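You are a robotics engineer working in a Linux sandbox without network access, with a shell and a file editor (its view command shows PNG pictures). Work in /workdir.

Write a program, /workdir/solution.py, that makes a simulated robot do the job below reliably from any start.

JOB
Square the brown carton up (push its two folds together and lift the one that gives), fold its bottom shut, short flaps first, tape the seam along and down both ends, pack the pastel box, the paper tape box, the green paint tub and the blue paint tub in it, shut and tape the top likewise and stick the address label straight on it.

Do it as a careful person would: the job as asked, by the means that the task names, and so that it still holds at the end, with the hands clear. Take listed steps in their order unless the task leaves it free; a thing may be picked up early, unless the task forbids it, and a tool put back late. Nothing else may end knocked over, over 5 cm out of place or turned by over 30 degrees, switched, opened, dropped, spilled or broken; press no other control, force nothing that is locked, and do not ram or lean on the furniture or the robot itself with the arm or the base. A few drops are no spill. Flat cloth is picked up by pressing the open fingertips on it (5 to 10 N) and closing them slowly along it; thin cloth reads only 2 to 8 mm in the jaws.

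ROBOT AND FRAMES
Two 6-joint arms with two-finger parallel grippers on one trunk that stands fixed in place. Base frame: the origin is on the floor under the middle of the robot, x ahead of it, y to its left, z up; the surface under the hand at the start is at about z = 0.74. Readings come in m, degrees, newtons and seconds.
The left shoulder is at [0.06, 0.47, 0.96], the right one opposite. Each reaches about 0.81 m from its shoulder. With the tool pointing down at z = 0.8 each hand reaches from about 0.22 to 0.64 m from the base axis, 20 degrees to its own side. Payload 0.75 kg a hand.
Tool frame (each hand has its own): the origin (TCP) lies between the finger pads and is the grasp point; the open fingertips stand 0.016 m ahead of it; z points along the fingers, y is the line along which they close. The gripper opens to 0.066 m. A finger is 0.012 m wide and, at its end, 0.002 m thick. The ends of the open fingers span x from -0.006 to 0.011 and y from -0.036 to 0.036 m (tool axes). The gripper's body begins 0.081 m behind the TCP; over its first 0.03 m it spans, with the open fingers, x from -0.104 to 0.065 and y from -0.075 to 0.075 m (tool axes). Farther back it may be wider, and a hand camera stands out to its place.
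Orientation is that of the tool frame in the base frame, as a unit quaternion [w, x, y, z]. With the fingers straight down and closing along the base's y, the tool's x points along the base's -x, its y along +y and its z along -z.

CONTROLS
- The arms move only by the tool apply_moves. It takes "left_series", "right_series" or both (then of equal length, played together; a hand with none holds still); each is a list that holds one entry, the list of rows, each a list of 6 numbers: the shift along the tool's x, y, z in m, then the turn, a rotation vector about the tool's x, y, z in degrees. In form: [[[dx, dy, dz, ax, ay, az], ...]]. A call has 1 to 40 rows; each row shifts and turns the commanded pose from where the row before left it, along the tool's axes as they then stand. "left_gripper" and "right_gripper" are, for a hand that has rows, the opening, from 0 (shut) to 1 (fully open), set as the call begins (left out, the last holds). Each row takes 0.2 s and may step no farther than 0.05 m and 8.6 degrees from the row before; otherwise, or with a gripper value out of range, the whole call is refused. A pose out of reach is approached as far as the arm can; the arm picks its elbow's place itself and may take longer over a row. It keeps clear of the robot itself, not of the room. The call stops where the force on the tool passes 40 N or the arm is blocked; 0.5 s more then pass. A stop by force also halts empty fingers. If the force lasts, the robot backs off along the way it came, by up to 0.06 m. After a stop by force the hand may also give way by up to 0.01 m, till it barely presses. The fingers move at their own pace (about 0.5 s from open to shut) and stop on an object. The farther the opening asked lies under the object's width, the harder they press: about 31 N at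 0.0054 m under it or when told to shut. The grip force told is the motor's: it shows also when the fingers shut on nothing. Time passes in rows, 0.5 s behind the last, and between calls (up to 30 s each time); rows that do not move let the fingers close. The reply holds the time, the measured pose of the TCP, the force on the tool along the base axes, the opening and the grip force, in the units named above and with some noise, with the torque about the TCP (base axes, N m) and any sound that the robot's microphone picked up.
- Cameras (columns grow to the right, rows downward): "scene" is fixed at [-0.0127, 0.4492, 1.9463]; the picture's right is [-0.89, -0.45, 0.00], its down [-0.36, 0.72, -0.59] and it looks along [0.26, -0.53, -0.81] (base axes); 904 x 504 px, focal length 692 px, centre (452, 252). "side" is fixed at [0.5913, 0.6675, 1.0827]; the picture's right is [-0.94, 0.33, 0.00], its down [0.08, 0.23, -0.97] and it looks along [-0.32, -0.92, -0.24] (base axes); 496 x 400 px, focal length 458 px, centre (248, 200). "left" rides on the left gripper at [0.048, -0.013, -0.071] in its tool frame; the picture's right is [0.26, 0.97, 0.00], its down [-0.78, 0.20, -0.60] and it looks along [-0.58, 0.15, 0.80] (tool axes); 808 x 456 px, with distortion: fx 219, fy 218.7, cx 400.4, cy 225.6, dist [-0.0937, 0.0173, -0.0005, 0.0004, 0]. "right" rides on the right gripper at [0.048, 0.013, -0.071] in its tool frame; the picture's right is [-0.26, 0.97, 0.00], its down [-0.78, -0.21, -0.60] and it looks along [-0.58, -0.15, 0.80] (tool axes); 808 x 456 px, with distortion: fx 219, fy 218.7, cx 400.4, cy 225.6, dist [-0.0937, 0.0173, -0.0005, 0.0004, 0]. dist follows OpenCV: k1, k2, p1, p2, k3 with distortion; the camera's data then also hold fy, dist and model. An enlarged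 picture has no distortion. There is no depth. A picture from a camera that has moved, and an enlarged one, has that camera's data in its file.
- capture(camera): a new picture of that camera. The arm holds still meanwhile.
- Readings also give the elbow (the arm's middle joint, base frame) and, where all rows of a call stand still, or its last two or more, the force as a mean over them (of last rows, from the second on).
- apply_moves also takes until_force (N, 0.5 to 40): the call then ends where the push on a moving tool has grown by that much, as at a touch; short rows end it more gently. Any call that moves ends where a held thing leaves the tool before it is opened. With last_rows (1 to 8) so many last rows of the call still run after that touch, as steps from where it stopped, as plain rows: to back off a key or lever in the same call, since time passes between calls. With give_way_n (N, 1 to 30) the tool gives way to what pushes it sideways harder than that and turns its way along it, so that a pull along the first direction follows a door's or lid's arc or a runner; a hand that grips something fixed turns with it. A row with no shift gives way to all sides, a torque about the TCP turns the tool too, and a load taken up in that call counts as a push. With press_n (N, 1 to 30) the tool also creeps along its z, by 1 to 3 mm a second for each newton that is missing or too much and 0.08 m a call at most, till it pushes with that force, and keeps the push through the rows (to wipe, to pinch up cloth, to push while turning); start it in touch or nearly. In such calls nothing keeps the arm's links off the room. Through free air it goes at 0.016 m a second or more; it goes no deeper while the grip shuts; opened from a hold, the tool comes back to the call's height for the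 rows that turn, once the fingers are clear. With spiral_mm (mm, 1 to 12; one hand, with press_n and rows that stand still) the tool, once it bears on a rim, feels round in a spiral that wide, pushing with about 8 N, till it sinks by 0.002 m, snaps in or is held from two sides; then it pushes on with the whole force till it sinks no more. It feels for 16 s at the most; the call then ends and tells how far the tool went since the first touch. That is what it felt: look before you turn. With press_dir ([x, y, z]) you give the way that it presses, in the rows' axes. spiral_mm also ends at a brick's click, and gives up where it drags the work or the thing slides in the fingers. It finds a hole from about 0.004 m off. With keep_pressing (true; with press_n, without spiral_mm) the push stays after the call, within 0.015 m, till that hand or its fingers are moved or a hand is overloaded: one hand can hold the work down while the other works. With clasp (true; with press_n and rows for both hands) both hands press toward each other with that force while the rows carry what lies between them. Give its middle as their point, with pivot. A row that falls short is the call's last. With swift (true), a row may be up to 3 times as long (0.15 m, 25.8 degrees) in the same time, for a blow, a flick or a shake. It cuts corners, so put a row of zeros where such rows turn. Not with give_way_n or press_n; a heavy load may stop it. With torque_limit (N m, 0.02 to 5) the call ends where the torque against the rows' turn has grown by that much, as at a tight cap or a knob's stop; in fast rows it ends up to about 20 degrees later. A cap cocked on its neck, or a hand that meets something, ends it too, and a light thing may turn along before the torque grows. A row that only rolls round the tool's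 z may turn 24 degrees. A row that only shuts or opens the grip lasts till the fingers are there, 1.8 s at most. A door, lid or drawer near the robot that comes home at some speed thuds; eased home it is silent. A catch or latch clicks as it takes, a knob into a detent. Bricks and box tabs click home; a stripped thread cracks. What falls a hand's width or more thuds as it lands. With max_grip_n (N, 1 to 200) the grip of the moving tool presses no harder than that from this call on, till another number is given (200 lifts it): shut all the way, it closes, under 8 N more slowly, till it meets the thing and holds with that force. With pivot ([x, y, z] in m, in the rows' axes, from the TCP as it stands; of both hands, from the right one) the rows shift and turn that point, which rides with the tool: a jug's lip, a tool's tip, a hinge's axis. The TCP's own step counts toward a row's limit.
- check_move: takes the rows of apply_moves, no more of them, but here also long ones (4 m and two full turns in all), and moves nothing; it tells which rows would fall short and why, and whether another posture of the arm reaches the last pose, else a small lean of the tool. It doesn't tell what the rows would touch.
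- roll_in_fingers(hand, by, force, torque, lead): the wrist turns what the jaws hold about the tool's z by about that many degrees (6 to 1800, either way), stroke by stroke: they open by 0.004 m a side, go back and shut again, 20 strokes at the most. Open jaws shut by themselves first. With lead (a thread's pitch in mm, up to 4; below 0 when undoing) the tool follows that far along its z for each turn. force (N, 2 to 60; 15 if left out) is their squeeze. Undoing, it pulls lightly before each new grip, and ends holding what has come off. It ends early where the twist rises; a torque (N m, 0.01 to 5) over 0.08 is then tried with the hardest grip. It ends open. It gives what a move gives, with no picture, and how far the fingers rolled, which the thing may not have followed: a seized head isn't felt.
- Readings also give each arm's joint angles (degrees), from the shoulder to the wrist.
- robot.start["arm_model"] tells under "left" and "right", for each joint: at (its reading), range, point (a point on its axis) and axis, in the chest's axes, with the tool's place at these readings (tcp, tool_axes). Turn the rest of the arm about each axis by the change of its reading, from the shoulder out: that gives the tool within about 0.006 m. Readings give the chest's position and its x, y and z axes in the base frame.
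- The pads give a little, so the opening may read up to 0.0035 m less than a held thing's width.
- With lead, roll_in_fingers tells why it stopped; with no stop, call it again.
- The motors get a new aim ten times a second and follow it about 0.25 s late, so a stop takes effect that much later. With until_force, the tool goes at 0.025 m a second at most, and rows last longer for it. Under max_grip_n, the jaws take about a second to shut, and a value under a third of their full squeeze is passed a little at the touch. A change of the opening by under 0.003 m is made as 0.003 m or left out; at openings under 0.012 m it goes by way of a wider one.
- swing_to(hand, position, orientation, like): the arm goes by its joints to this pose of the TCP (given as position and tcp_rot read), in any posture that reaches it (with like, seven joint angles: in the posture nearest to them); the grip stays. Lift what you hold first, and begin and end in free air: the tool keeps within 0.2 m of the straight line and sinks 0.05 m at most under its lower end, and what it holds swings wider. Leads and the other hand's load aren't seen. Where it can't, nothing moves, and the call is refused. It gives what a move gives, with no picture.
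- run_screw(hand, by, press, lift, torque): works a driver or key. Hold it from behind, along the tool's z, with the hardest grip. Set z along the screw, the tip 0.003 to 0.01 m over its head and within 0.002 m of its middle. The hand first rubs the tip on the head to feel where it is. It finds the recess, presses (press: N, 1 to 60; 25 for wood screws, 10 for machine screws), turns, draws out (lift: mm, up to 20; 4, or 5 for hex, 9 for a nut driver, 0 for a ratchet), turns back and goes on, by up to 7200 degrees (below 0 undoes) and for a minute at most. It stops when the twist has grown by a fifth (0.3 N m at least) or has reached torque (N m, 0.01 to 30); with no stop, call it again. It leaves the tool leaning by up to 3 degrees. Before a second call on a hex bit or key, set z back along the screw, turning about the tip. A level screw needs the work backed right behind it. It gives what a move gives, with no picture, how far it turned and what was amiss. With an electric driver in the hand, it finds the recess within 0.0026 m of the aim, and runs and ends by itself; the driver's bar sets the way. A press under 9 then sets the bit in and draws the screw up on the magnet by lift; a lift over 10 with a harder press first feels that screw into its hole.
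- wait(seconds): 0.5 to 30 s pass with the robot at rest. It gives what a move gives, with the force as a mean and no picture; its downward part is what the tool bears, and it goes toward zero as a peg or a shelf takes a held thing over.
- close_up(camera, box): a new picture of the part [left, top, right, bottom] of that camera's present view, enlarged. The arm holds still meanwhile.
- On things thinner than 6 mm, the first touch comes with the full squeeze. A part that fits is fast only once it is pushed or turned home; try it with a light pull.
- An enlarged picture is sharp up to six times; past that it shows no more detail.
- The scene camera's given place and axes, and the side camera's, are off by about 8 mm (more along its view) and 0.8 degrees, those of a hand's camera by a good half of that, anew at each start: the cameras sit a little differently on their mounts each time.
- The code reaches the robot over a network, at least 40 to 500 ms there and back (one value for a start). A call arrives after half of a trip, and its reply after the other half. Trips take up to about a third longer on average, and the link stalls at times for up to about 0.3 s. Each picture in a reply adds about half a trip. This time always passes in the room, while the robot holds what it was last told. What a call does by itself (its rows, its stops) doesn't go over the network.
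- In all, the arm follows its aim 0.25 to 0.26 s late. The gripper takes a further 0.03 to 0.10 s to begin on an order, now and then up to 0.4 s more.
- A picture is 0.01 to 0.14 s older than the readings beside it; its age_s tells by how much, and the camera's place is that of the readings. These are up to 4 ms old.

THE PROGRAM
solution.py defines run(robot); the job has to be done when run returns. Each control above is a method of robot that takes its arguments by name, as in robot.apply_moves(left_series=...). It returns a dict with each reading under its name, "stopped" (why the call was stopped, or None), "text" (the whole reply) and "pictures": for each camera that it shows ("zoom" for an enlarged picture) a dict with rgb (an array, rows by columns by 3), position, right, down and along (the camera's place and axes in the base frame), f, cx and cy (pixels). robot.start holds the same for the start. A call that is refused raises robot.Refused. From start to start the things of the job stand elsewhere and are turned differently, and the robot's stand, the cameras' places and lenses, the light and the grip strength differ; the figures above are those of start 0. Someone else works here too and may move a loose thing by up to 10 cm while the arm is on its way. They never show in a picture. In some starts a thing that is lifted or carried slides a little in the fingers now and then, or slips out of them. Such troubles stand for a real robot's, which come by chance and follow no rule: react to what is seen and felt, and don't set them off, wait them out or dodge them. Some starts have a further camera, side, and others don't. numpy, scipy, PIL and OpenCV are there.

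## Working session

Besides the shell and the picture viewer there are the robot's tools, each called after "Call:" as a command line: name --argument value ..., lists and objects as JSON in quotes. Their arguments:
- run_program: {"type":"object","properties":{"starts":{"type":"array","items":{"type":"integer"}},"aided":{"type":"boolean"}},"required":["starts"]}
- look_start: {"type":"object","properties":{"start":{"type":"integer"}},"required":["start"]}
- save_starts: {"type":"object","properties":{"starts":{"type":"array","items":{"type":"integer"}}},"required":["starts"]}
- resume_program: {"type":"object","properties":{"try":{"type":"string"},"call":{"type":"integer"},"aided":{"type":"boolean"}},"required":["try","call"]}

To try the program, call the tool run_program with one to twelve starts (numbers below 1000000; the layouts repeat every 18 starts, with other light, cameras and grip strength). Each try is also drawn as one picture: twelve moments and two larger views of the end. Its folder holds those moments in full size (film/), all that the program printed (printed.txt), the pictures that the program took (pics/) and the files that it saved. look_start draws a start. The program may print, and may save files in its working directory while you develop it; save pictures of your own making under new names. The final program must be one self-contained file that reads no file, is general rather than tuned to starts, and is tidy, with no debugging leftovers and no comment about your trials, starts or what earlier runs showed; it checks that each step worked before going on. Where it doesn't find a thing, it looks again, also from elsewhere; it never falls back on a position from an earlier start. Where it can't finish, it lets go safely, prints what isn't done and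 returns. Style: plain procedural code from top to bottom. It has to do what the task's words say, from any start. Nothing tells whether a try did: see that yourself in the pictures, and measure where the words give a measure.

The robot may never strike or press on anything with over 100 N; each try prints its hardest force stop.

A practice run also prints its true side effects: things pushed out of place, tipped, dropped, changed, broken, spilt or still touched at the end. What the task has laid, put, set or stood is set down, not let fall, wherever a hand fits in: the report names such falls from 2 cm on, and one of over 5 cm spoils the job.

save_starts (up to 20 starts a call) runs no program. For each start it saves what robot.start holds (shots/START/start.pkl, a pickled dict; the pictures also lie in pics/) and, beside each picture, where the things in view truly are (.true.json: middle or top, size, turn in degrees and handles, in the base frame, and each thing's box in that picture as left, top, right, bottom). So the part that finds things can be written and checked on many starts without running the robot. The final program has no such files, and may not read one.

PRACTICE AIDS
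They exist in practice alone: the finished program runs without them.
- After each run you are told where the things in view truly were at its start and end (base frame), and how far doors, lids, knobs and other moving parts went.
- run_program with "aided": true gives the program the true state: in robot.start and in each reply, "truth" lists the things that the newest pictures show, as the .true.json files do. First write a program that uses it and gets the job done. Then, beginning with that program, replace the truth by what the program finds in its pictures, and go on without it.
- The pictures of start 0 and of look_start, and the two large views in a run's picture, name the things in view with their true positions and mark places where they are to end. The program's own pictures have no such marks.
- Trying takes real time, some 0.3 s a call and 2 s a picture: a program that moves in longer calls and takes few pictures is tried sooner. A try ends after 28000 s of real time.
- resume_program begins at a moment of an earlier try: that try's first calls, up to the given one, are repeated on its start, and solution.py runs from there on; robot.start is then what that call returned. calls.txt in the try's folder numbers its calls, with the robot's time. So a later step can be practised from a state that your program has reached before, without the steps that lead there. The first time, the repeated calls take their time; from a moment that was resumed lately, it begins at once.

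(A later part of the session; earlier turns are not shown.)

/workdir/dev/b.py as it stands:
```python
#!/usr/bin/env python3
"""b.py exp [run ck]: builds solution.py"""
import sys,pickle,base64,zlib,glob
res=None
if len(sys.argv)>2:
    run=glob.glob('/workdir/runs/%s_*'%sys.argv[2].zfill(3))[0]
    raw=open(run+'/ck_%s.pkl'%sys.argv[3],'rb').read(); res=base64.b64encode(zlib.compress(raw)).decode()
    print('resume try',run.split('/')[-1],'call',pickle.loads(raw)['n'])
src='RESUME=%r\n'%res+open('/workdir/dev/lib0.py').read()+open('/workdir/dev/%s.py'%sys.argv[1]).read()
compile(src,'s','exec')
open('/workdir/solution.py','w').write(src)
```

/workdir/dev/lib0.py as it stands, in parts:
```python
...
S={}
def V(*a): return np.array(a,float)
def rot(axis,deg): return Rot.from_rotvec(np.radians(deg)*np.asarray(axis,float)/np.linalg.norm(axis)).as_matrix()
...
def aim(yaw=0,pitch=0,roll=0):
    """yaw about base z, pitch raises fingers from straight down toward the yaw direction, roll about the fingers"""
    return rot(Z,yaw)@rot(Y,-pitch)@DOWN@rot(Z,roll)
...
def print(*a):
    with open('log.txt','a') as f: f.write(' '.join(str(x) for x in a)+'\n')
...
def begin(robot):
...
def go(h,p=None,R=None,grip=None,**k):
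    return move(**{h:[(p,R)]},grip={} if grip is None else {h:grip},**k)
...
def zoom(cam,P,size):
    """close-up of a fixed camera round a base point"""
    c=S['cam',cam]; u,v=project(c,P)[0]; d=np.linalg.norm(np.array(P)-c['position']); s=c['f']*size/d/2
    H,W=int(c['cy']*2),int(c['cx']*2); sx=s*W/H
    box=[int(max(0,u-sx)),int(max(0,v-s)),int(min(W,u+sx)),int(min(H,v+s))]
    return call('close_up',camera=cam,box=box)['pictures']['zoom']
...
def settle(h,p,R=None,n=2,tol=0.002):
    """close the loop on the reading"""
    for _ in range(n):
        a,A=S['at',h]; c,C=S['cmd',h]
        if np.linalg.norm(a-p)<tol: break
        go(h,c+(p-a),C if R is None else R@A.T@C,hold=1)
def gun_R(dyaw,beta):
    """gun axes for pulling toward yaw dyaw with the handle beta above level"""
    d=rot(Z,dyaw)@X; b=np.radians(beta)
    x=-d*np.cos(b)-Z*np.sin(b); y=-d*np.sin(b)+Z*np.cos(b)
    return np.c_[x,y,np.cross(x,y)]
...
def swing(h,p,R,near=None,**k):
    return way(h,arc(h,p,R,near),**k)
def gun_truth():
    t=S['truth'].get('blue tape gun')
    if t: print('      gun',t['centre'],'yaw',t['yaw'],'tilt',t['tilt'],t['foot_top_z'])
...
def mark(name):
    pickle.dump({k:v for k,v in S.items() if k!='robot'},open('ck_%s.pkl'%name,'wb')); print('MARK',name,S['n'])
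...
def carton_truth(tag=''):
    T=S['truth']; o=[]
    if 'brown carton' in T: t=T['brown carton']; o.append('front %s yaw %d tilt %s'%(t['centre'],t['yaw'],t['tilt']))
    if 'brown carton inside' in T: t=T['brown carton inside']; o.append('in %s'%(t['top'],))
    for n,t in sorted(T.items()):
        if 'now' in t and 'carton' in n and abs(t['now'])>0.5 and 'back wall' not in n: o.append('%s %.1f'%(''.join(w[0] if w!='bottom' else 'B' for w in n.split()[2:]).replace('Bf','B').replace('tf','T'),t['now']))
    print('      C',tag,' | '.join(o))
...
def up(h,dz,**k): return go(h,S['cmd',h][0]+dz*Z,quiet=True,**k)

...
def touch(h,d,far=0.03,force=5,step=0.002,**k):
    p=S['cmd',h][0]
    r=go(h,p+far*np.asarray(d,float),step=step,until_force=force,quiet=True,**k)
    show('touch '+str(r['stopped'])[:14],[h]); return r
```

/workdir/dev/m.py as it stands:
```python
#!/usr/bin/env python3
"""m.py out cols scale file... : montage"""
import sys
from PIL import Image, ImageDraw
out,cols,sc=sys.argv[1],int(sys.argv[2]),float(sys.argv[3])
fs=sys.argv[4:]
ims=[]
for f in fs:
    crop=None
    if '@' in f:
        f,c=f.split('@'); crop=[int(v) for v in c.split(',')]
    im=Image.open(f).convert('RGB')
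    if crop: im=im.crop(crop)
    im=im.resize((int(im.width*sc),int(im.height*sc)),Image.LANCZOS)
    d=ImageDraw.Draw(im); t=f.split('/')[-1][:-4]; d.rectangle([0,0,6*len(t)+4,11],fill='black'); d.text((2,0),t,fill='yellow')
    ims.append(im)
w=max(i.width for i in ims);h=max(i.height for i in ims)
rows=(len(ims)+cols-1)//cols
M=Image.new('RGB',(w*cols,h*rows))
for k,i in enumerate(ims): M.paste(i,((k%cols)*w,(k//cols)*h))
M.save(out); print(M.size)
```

View /workdir/runs/022_start7/film.png

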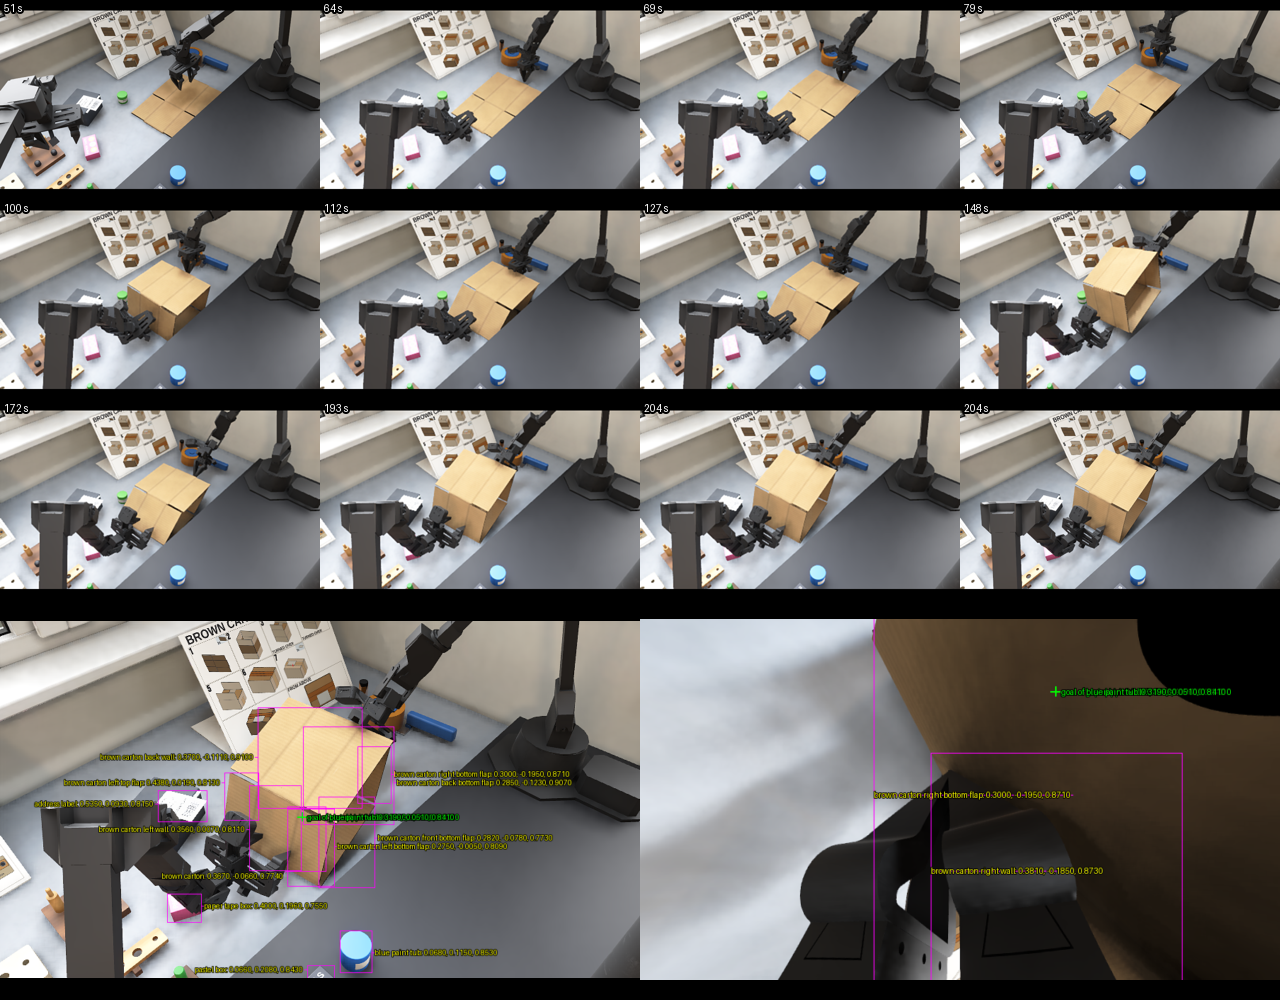

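View /workdir/pics/maps.png

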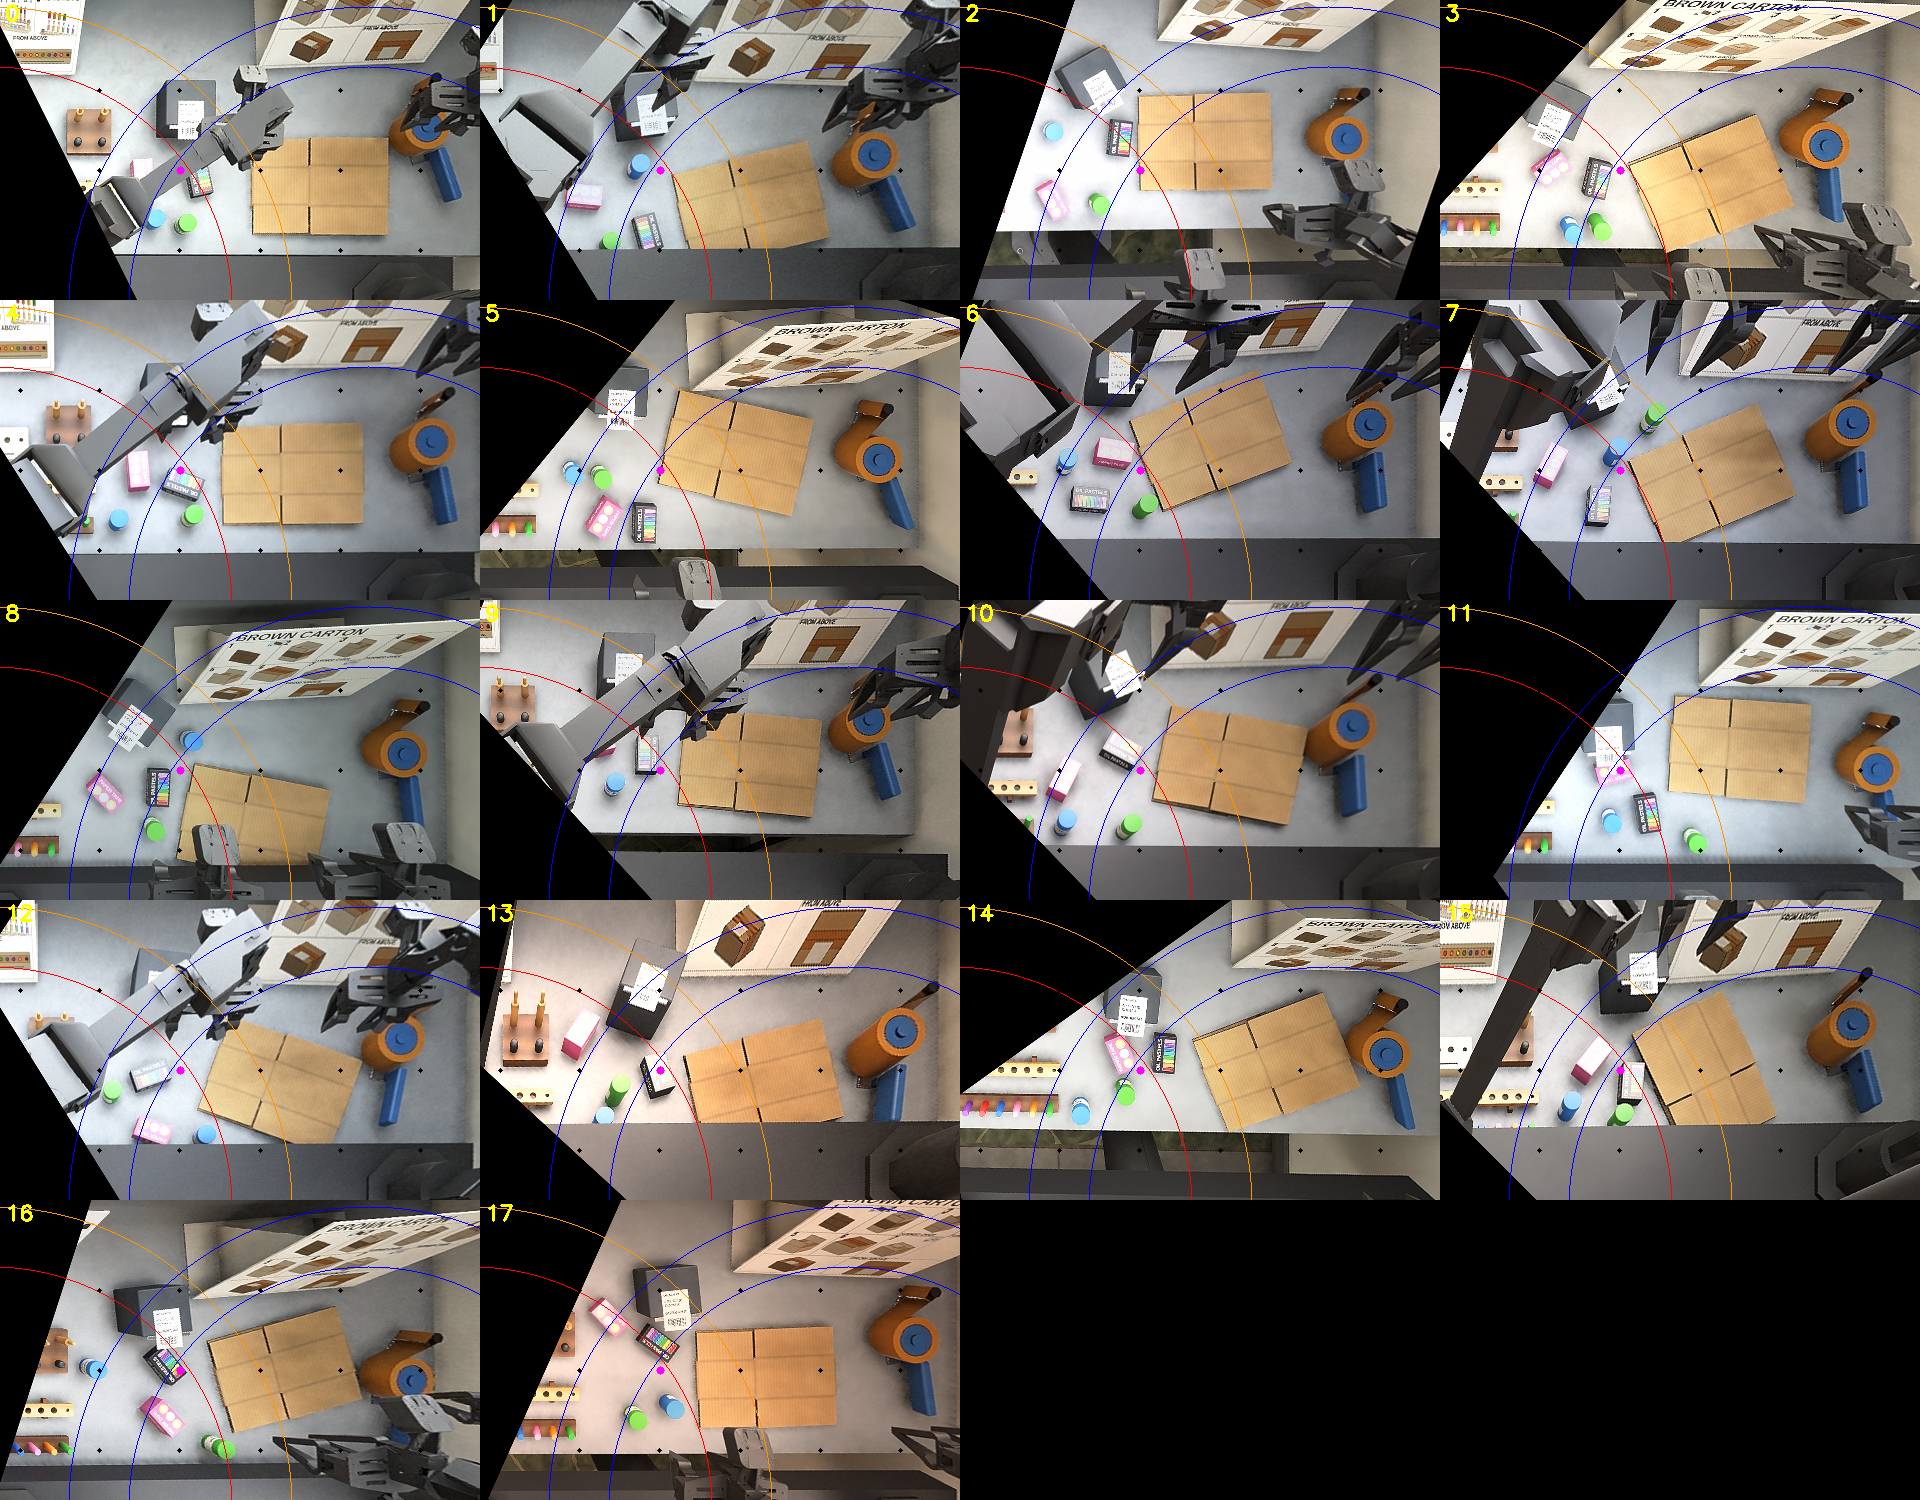

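```bash
cd /workdir; ls pics; for r in 002 003 004 005 006 007; do echo $r; ls runs/${r}_*/pics | grep png | tr '\n' ' '; ls runs/${r}_*/ | tr '\n' ' '; echo; done; cat runs/004_start7/printed.txt | head -60
```

```text
a.png
maps.png
scenes0.png
scenes1.png
scenes2.png
t.png
002
000_left.png 000_right.png 000_scene.png 000_side.png 001_zoom.png 002_zoom.png 003_zoom.png 004_zoom.png 009_zoom.png 010_zoom.png 013_right.png calls.txt film film.png pics printed.txt solution.py 
003
000_left.png 000_right.png 000_scene.png 000_side.png 002_right.png 003_zoom.png 005_right.png 006_zoom.png 010_right.png 011_zoom.png 013_right.png 014_zoom.png 017_right.png 019_right.png 020_zoom.png 024_zoom.png calls.txt film film.png pics printed.txt solution.py 
004
000_left.png 000_right.png 000_scene.png 000_side.png 003_scene.png 004_side.png 005_zoom.png 006_zoom.png 007_zoom.png 008_zoom.png 011_right.png 013_zoom.png 015_right.png 016_zoom.png 018_right.png 019_zoom.png calls.txt film film.png pics printed.txt solution.py 
005
000_left.png 000_right.png 000_scene.png 000_side.png 003_right.png 007_right.png 010_right.png 011_zoom.png 013_right.png 016_right.png 017_zoom.png 019_right.png 020_zoom.png 021_zoom.png 024_right.png 026_right.png 027_zoom.png 029_right.png 031_right.png 032_zoom.png 035_right.png 036_zoom.png 038_right.png 039_zoom.png calls.txt film film.png pics printed.txt solution.py 
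006
000_left.png 000_right.png 000_scene.png 000_side.png 003_right.png 007_right.png 011_right.png 012_zoom.png 016_zoom.png 019_zoom.png 020_zoom.png 023_zoom.png 027_zoom.png 029_right.png 030_zoom.png 032_zoom.png calls.txt film film.png log.txt pics printed.txt solution.py 
007
000_left.png 000_right.png 000_scene.png 000_side.png 012_zoom.png 016_zoom.png 018_zoom.png 021_zoom.png 023_zoom.png 025_zoom.png 027_zoom.png 030_zoom.png 032_zoom.png 034_zoom.png 037_zoom.png 039_zoom.png calls.txt film film.png log.txt pics printed.txt solution.py 
  1  l at [0.3015 0.4491 0.9969] err [ 1.5 -0.9 -3.1] ang [-0.6  0.8 -0.2] F [10.8 -1.5  4. ] gap 0.0661 q [  4 -20 123   1  78   4]
  2  r at [ 0.25   -0.1025  1.1003] err [ 0.  -2.5  0.3] ang [-0.2 -0.6  0.1] F [ -7.8 -15.  -10.5] gap 0.0661 q [ 63  12  67  -1 101  63]
  9  r at [ 0.4965 -0.4993  1.0019] err [-3.5  0.7  1.9] ang [ 0.5 -0.1  0. ] F [-16.2   0.7  -6.4] gap 0.0661 q [-4 16 80  0 84 -4]
 10  r at [ 0.556  -0.5004  0.8826] err [-4.  -0.4  2.6] ang [0.6 0.5 0.1] F [-17.2   0.4  -1.1] gap 0.0661 q [-4 33 75  1 72 -4]
 13  r at [ 0.4629 -0.52    0.9413] err [ 2.9  0.  -8.7] ang [0.7 0.6 0.1] F [14.8 -2.2 -0.9] gap 0.0661 q [-7 13 96  1 72 -8]
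      T blue tape gun {'centre': [0.437, -0.494, 0.769], 'size': [0.307, 0.125, 0.058], 'yaw': 4.0, 'tilt': 0, 'foot_top_z': [0.74, 0.798]}
 16  r at [ 0.4506 -0.2553  0.981 ] err [ 0.6 -5.3  1. ] ang [ 0.4  0.2 -0.4] F [-7.1 -5.7  0.4] gap 0.0661 q [ 41   1 116 -50  37  75]
```

```bash
cd /workdir; python3 dev/m.py pics/a.png 3 0.7 runs/004_start7/pics/0{13,16,19}_zoom.png runs/005_start7/pics/0{11,17,20}_zoom.png runs/007_start7/pics/0{21,27,30,32,34,37}_zoom.png
```

```text
(1896, 1408)
```

View /workdir/pics/a.png

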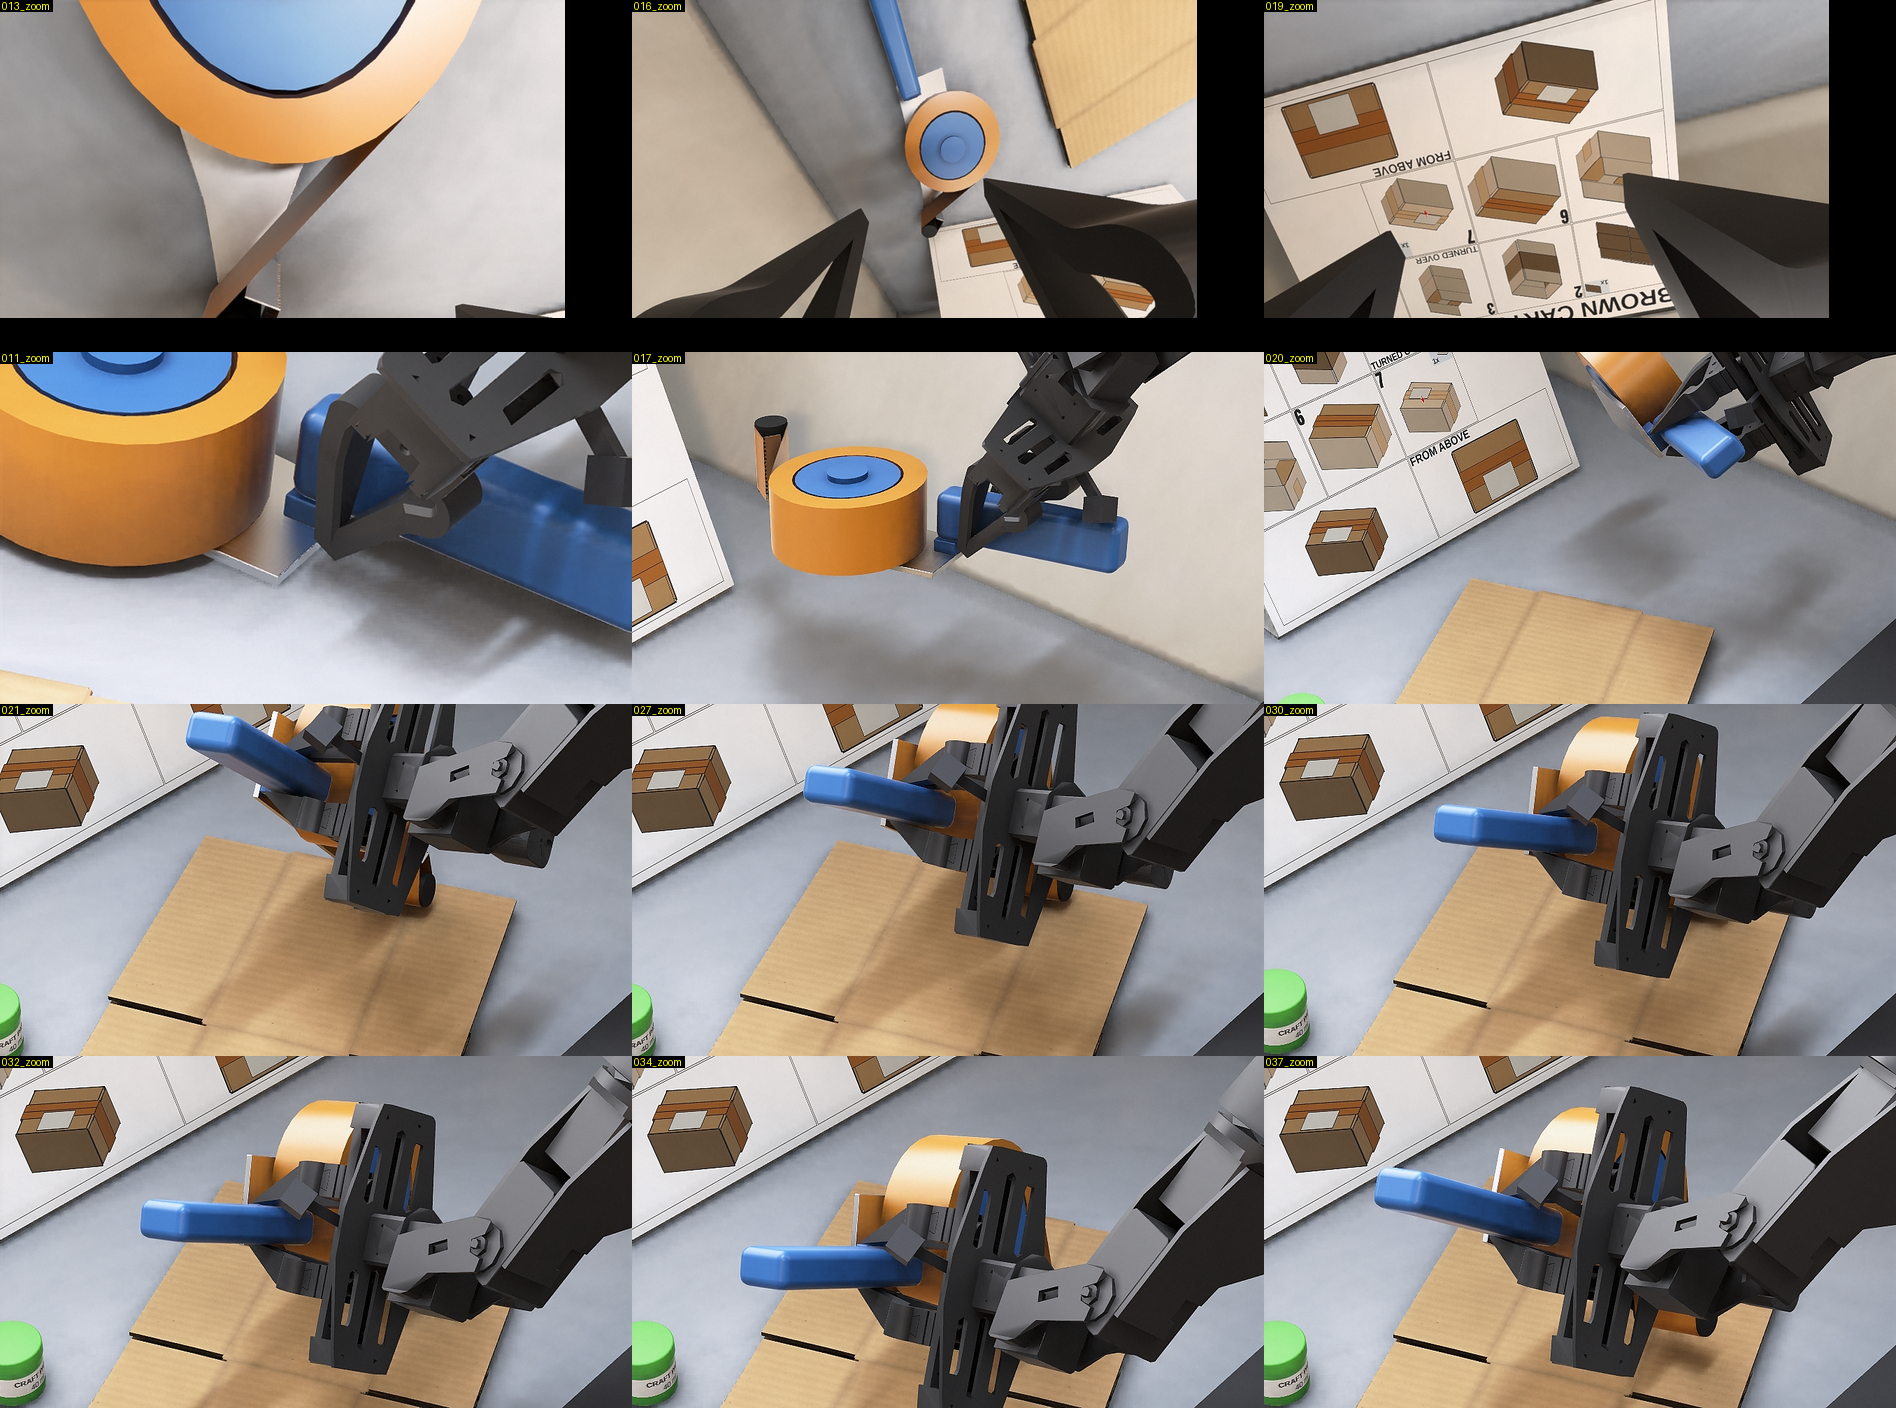

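```bash
cd /workdir; python3 dev/m.py pics/a.png 3 0.75 runs/003_start0/pics/0{03,06,11,14,20,24}_zoom.png runs/004_start7/pics/00{5,6,7}_zoom.png
```

```text
(2034, 1134)
```

View /workdir/pics/a.png

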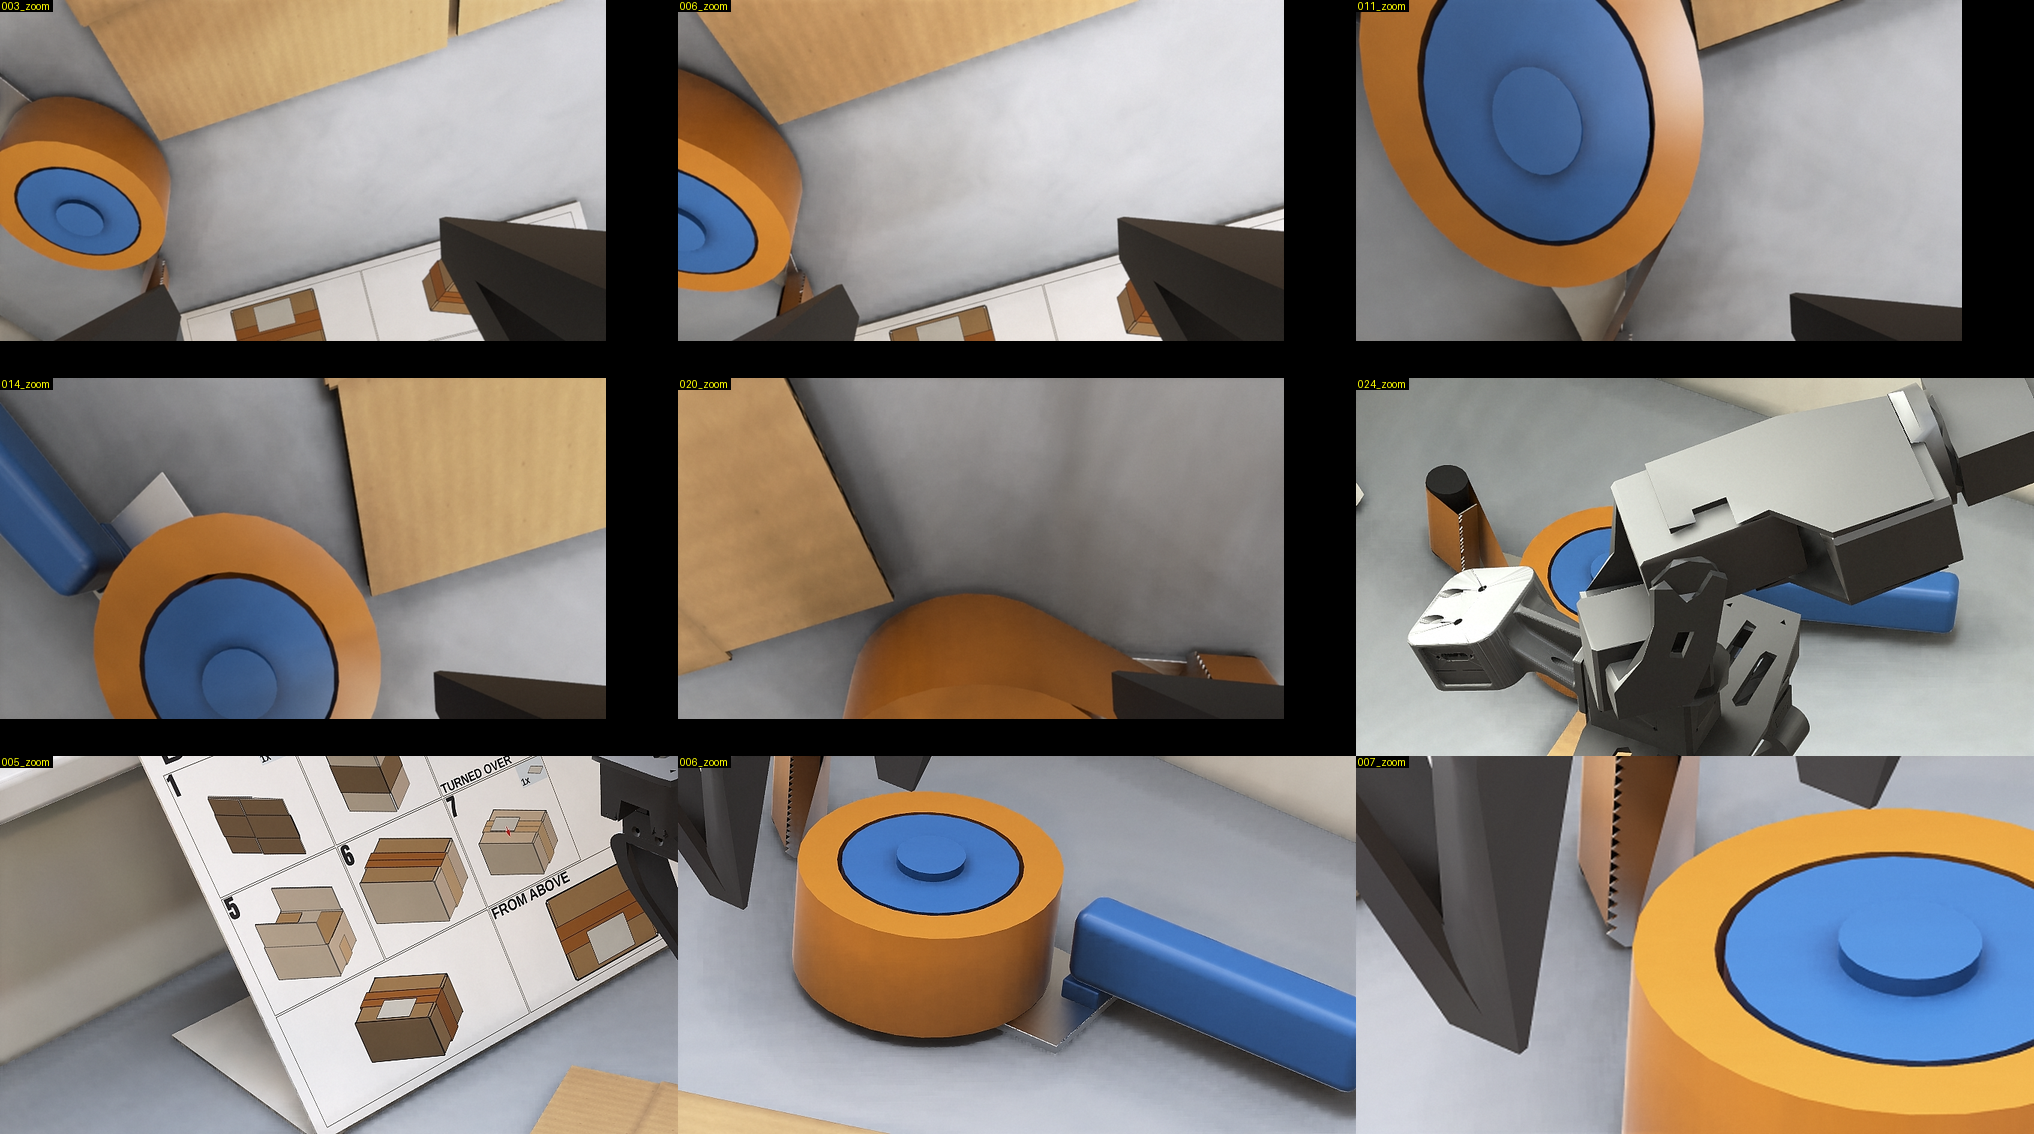

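```bash
cd /workdir; cat runs/007_start7/log.txt | tail -32; cat > dev/e9.py <<'EOF'
GAM=36
ROLLER=V(0.1415,-0.051,0.0); GRIP=V(-0.055,-0.015,0.0)
def tool_for(roller,G):
    return roller+G@(GRIP-ROLLER), G@aim(0,GAM)
def run(robot):
    begin(robot)
    go('left',V(0.3,0.35,1.0),aim(0,0),quiet=True)
    G=rot(Z,4); c=V(.437,-.494,.769)
    p,R=c+G@GRIP-0.004*Z,G@aim(0,25)
    go('right',p-0.10*R[:,2]+0.03*Z,R,grip=0.05,quiet=True)
    go('right',p-0.04*R[:,2],step=0.02,quiet=True); settle('right',p-0.04*R[:,2])
    go('right',p,step=0.02); settle('right',p)
    go('right',grip=0,hold=4)
    go('right',p+0.2*Z,G@aim(0,0),step=0.02); zoom('scene',p+0.15*Z,0.25); gun_truth()
    mark('a')
    v=rot(Z,24)@X; d=-v; P=V(0.339,-0.108,0.75)+0.03*v
    p2,R2=tool_for(P+0.08*Z,gun_R(204,80))
    swing('right',p2,R2); zoom('scene',P+0.1*Z,0.3); gun_truth()
    p2,R2=tool_for(P+0.025*Z,gun_R(204,80))
    go('right',p2,R2,step=0.02); mark('b')
    touch('right',-Z,0.04,6); zoom('side',P+0.03*Z,0.15); gun_truth()
    r=go('right',S['cmd','right'][0]-0.008*Z,step=0.004,hold=5); print(r['text']); zoom('side',P+0.03*Z,0.15); gun_truth()
    for k in range(3):
        r=go('right',S['cmd','right'][0]+0.03*d,step=0.006,hold=2); zoom('scene',P+0.03*Z,0.2); gun_truth(); carton_truth()
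    mark('c')
    up('right',0.06,step=0.01); zoom('scene',P+0.03*Z,0.2); zoom('side',P+0.03*Z,0.2); gun_truth(); print(list(S['truth']))
EOF
python3 dev/b.py e9
```

```text
  4  r at [ 0.3924 -0.5108  0.8078] err [4.1 3.4 5.8] ang [ 0.6 -0.9  0.1] F [4.  0.5 6.2] gap 0.0502 q [ -9  11 132   6  27 -18]
  5  r at [ 0.3949 -0.5093  0.7708] err [-3.2  2.5  1.8] ang [ 0.8  0.2 -0.1] F [-8.9  0.8  5. ] gap 0.0502 q [ -8  18 131   8  21 -19]
  6  r at [ 0.399  -0.5096  0.7686] err [-2.4  4.6  1.4] ang [ 0.7 -0.1  0.1] F [-10.4   1.4   4.1] gap 0.0502 q [ -8  19 130   8  21 -20]
  7  r at [ 0.3991 -0.5116  0.7685] err [-1.4  4.8  0.9] ang [ 0.7 -0.1  0.1] F [-7.8  1.6  2.4] gap 0.0502 q [ -9  19 130   8  21 -20]
  8  r at [ 0.3992 -0.5125  0.7686] err [-1.3  3.9  1. ] ang [ 0.7 -0.1  0.2] F [-9.8  2.6  1.6] gap 0.0220 q [ -9  19 130   8  21 -20]
  9  r at [ 0.3939 -0.5117  0.9544] err [ -4.2   0.1 -14.6] ang [ 1.1  2.1 -0.2] F [ -0.7  -0.3 -13.5] gap 0.0217 q [ -8   1 110   1  72 -12]
      gun [0.431, -0.489, 0.938] yaw 7.0 tilt 25 [0.843, 1.033]
 12  r at [ 0.3988 -0.2181  0.9871] err [ 0.6 -2.1  3.3] ang [ 1.8 -0.1 -1.5] F [1.2 0.6 1.7] gap 0.0217 q [  59    2  126  -85   54 -108]
      gun [0.405, -0.27, 0.965] yaw -87.0 tilt 80 [0.809, 1.12]
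 14  r at [ 0.3987 -0.2159  0.9331] err [0.5 0.1 4.3] ang [ 1.5 -0.1 -1. ] F [2.2 3.3 1.5] gap 0.0217 q [ 59  11 129 -93  54 -95]
      gun [0.406, -0.269, 0.911] yaw -87.0 tilt 80 [0.757, 1.066]
 16  r at [ 0.3986 -0.2149  0.9222] err [0.4 1.1 3.4] ang [ 1.4 -0.2 -0.6] F [0.2 3.6 1.6] gap 0.0217 q [ 59  12 129 -95  54 -92]
      gun [0.407, -0.269, 0.901] yaw -86.0 tilt 80 [0.747, 1.056]
 18  r at [ 0.3996 -0.2135  0.9143] err [1.4 2.5 5.5] ang [ 0.6 -0.3  0.3] F [1.4 3.4 4.2] gap 0.0217 q [ 59  14 130 -97  54 -91]
      gun [0.408, -0.267, 0.894] yaw -85.0 tilt 80 [0.741, 1.048]
 20  r at [ 0.4011 -0.2119  0.9081] err [2.9 4.1 9.3] ang [-1.  -1.   1.2] F [1.9 3.5 8.7] gap 0.0217 q [ 59  15 130 -99  55 -90]
      gun [0.41, -0.267, 0.891] yaw -85.0 tilt 80 [0.741, 1.041]
 22  r at [ 0.4015 -0.2116  0.9   ] err [ 3.3  4.4 11.2] ang [-1.8 -1.3  1.7] F [2.5 4.5 9.4] gap 0.0220 q [  59   17  130 -101   55  -89]
      gun [0.411, -0.267, 0.886] yaw -86.0 tilt 78 [0.74, 1.031]
 24  r at [ 0.384  -0.1827  0.8932] err [ 2.1 -3.2  4.4] ang [-2.1 -0.6  1.1] F [ -3.  -11.7   6.1] gap 0.0228 q [ 64  20 125 -94  58 -92]
      gun [0.392, -0.238, 0.881] yaw -89.0 tilt 75 [0.741, 1.022]
      T brown carton inside {'top': [0.312, -0.156, 0.817], 'size': [0.188, 0.128], 'yaw': -66.0}
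 26  r at [ 0.3685 -0.1473  0.8924] err [ 2.9 -4.4  3.6] ang [-2.3 -0.7  1. ] F [ -2.3 -12.1   6. ] gap 0.0228 q [ 69  23 119 -88  61 -95]
      gun [0.376, -0.202, 0.881] yaw -90.0 tilt 74 [0.742, 1.02]
      T brown carton inside {'top': [0.312, -0.156, 0.817], 'size': [0.188, 0.128], 'yaw': -66.0}
 28  r at [ 0.3522 -0.1098  0.8921] err [ 2.9 -3.4  3.3] ang [-2.4 -0.7  0.9] F [ -2. -13.   6.] gap 0.0232 q [ 74  27 112 -83  64 -99]
      gun [0.36, -0.165, 0.881] yaw -91.0 tilt 73 [0.743, 1.019]
      T brown carton inside {'top': [0.312, -0.156, 0.817], 'size': [0.188, 0.128], 'yaw': -66.0}
 30  r at [ 0.3492 -0.1104  0.9296] err [ -0.1  -4.  -19.2] ang [-1.3  0.8 -0.5] F [  0.7  -2.7 -12.9] gap 0.0217 q [  74   22  110  -78   65 -106]
      gun [0.353, -0.164, 0.912] yaw -95.0 tilt 74 [0.763, 1.06]
 32  r at [ 0.3489 -0.1085  0.9902] err [ -0.4  -2.1 -18.6] ang [-1.3  0.8 -0.5] F [  1.2  -2.2 -11.9] gap 0.0217 q [  74   15  107  -73   68 -117]
      gun [0.352, -0.161, 0.971] yaw -95.0 tilt 73 [0.822, 1.12]
```

Call:
run_program --starts '[7]' --aided true

```text
start 7: the program ran to its end; ended at 35 s after 27 calls; force stops 0; side effects: kit gun is still touched; picture: runs/023_start7/film.png
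truly, at the start (base frame, m): brown carton middle [0.351, -0.136, 0.742], turned -66.0 degrees; pastel box middle [0.305, 0.077, 0.75], turned -4.0 degrees; brown carton inside top [0.311, -0.154, 0.813], turned -66.0 degrees; paper tape box middle [0.4, 0.196, 0.755], turned -26.0 degrees; green paint tub middle [0.51, -0.047, 0.76], turned -75.0 degrees; blue paint tub middle [0.429, 0.042, 0.76], turned 22.0 degrees; address label middle [0.535, 0.093, 0.815], turned -66.0 degrees; brown carton back wall middle [0.407, -0.264, 0.751], turned to 178.0 degrees (shut 90.0, open 0.0); brown carton back top flap middle [0.486, -0.23, 0.751], turned to 0.0 degrees (shut 90.0, open 0.0); brown carton back bottom flap middle [0.328, -0.299, 0.751], turned to 0.0 degrees (shut 90.0, open 0.0); brown carton front top flap middle [0.431, -0.102, 0.742], turned to 0.0 degrees (shut 90.0, open 0.0); brown carton left wall middle [0.339, -0.108, 0.748], turned to 2.0 degrees (shut 90.0, open 0.0); brown carton front bottom flap middle [0.272, -0.17, 0.742], turned to 0.0 degrees (shut 90.0, open 0.0); brown carton left top flap middle [0.415, -0.076, 0.748], turned to 0.0 degrees (shut 90.0, open 0.0); blue tape gun middle [0.437, -0.494, 0.769], turned 4.0 degrees; brown carton left bottom flap middle [0.264, -0.141, 0.748], turned to 0.0 degrees (shut 90.0, open 0.0)
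truly, at the end (base frame, m): brown carton middle [0.351, -0.136, 0.742], turned -66.0 degrees; pastel box middle [0.305, 0.077, 0.75], turned -4.0 degrees; brown carton inside top [0.311, -0.154, 0.813], turned -66.0 degrees; paper tape box middle [0.4, 0.196, 0.755], turned -26.0 degrees; green paint tub middle [0.51, -0.047, 0.76], turned -75.0 degrees; blue paint tub middle [0.429, 0.042, 0.76], turned 22.0 degrees; address label middle [0.535, 0.093, 0.815], turned -66.0 degrees; blue tape gun middle [0.317, -0.126, 0.949], turned 34.0 degrees; pink brush pen cap middle [0.267, 0.37, 0.768], turned -90.0 degrees; orange brush pen cap middle [0.267, 0.33, 0.768], turned -90.0 degrees; blue brush pen cap middle [0.267, 0.41, 0.768], turned -90.0 degrees; green brush pen cap middle [0.267, 0.29, 0.768], turned -90.0 degrees; red brush pen cap middle [0.267, 0.45, 0.768], turned -90.0 degrees; pen deck middle [0.357, 0.41, 0.756], turned -90.0 degrees; brown carton left bottom flap middle [0.264, -0.141, 0.748], turned to 0.0 degrees (shut 90.0, open 0.0); brown carton left wall middle [0.339, -0.108, 0.748], turned to 2.0 degrees (shut 90.0, open 0.0)
truly, parts that move: brown carton back wall turns from 90 (shut) to 0 (open) degrees: 178 at the start, 178 to 178 on the way, 178 at the end; brown carton back top flap turns from 90 (shut) to 0 (open) degrees: 0 at the start, 0 to 0 on the way, 0 at the end; brown carton back bottom flap turns from 90 (shut) to 0 (open) degrees: 0 at the start, 0 to 0 on the way, 0 at the end; brown carton front top flap turns from 90 (shut) to 0 (open) degrees: 0 at the start, 0 to 0 on the way, 0 at the end; brown carton left wall turns from 90 (shut) to 0 (open) degrees: 2 at the start, 2 to 2 on the way, 2 at the end; brown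 carton front bottom flap turns from 90 (shut) to 0 (open) degrees: 0 at the start, 0 to 0 on the way, 0 at the end; brown carton left top flap turns from 90 (shut) to 0 (open) degrees: 0 at the start, 0 to 0.4 on the way, 0.3 at the end; brown carton left bottom flap turns from 90 (shut) to 0 (open) degrees: 0 at the start, 0 to 0 on the way, 0 at the end
```

```bash
cd /workdir; cat runs/023_start7/log.txt; python3 dev/m.py pics/a.png 3 0.7 runs/023_start7/pics/*zoom.png
```

```text
  4  r 365,-514,799 e -1,5,2 F -8,4,4 g 50.2 q -13,7,147,81,8,-97
  5  r 364,-514,798 e -3,5,-1 F -7,3,1 g 50.2 q -13,7,147,77,8,-92
  6  r 381,-511,768 e -2,2,3 F -9,0,5 g 50.2 q -11,16,144,124,8,-138
  7  r 383,-511,764 e -2,4,2 F -10,3,7 g 50.2 q -11,17,144,128,8,-142
  8  r 383,-513,764 e -2,4,1 F -7,3,4 g 50.2 q -12,17,144,125,9,-140
  9  r 383,-513,764 e -2,4,1 F -7,3,3 g 21.7 q -12,17,144,123,9,-139
 10  r 379,-513,952 e -4,0,-13 F -2,0,-13 g 21.7 q -8,-2,113,1,70,-12
      gun [0.427, -0.488, 0.921] yaw 8.0 tilt 39 [0.799, 1.043]
MARK a 11
 12  r 366,-100,1026 e -2,-4,-4 F -13,-8,-6 g 21.7 q 32,14,94,57,68,72
      gun [0.397, -0.092, 0.978] yaw 35.0 tilt 92 [0.814, 1.142]
 14  r 369,-97,976 e 1,-2,2 F 2,1,1 g 21.7 q 32,18,98,60,63,63
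MARK b 14
   >> stopped in row 15 (right hand): the force on the tool changed by as much as was asked; the []
 15 touch stopped in row r 370,-93,959 e 0,0,0 F 1,2,-1 g 21.7 q 32,20,100,64,62,59
      gun [0.404, -0.085, 0.912] yaw 38.0 tilt 93 [0.747, 1.077]
 17  r 370,-93,959 e 0,0,8 F 5,2,6 g 21.7 q 32,20,100,64,62,59
time_s: 27.2
left_position: [0.2991, 0.3493, 0.9979]
left_tcp_rot: [-0.005, -0.002, 1.0, -0.003]
left_wrist_force: [1.6, -3.0, 0.9]
left_mean force: [1.39, -1.79, 0.74]
left_wrist_torque: [0.14, 0.12, 0.01]
left_finger_gap: 0.0661
left_gripper_force: 0.0
left_joint angles: [26.4, -15.6, 0.0, 118.6, 0.5, 77.4, 26.4]
left_elbow: [0.0391, 0.48, 1.265]
right_position: [0.3695, -0.0932, 0.9593]
right_tcp_rot: [-0.336, 0.449, 0.765, 0.317]
right_wrist_force: [5.3, 1.6, 6.4]
right_mean force: [5.15, 2.33, 6.41]
right_wrist_torque: [-0.31, 0.13, 0.18]
right_finger_gap: 0.0217
right_gripper_force: 32.9
right_joint angles: [31.7, 19.7, 0.0, 100.0, 63.8, 61.8, 58.9]
right_elbow: [0.194, -0.387, 1.2219]
right joints allow a turn about the tool's z of: [110.0, -230.0]
chest position: [0.0001, 0.0001, 0.9599]
chest axes: [[1.0, 0.0, 0.0001], [0.0, 1.0, 0.0], [-0.0001, 0.0, 1.0]]
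      gun [0.404, -0.085, 0.912] yaw 39.0 tilt 93 [0.747, 1.077]
 19  r 344,-105,960 e 2,1,8 F 13,7,7 g 21.7 q 32,15,107,66,60,56
      gun [0.379, -0.096, 0.912] yaw 37.0 tilt 93 [0.747, 1.077]
      C  front [0.351, -0.136, 0.742] yaw -66 tilt 0 | in [0.311, -0.154, 0.813] | lw 2.0
 21  r 318,-117,960 e 3,1,8 F 12,6,7 g 21.7 q 33,11,114,67,59,53
      gun [0.353, -0.108, 0.912] yaw 36.0 tilt 93 [0.747, 1.077]
      C  front [0.351, -0.136, 0.742] yaw -66 tilt 0 | in [0.311, -0.154, 0.813] | lw 2.0
 23  r 290,-129,960 e 3,1,9 F 12,6,6 g 21.7 q 34,6,121,68,57,52
      gun [0.325, -0.12, 0.912] yaw 36.0 tilt 93 [0.747, 1.077]
      C  front [0.351, -0.136, 0.742] yaw -66 tilt 0 | in [0.311, -0.154, 0.813] | lw 2.0
MARK c 24
      gun [0.317, -0.126, 0.949] yaw 34.0 tilt 92 [0.786, 1.111]
['brown carton', 'pastel box', 'brown carton inside', 'paper tape box', 'green paint tub', 'blue paint tub', 'address label', 'blue tape gun', 'pink brush pen cap', 'orange brush pen cap', 'blue brush pen cap', 'green brush pen cap', 'red brush pen cap', 'pen deck', 'brown carton left bottom flap', 'brown carton left wall']
(1896, 1056)
```

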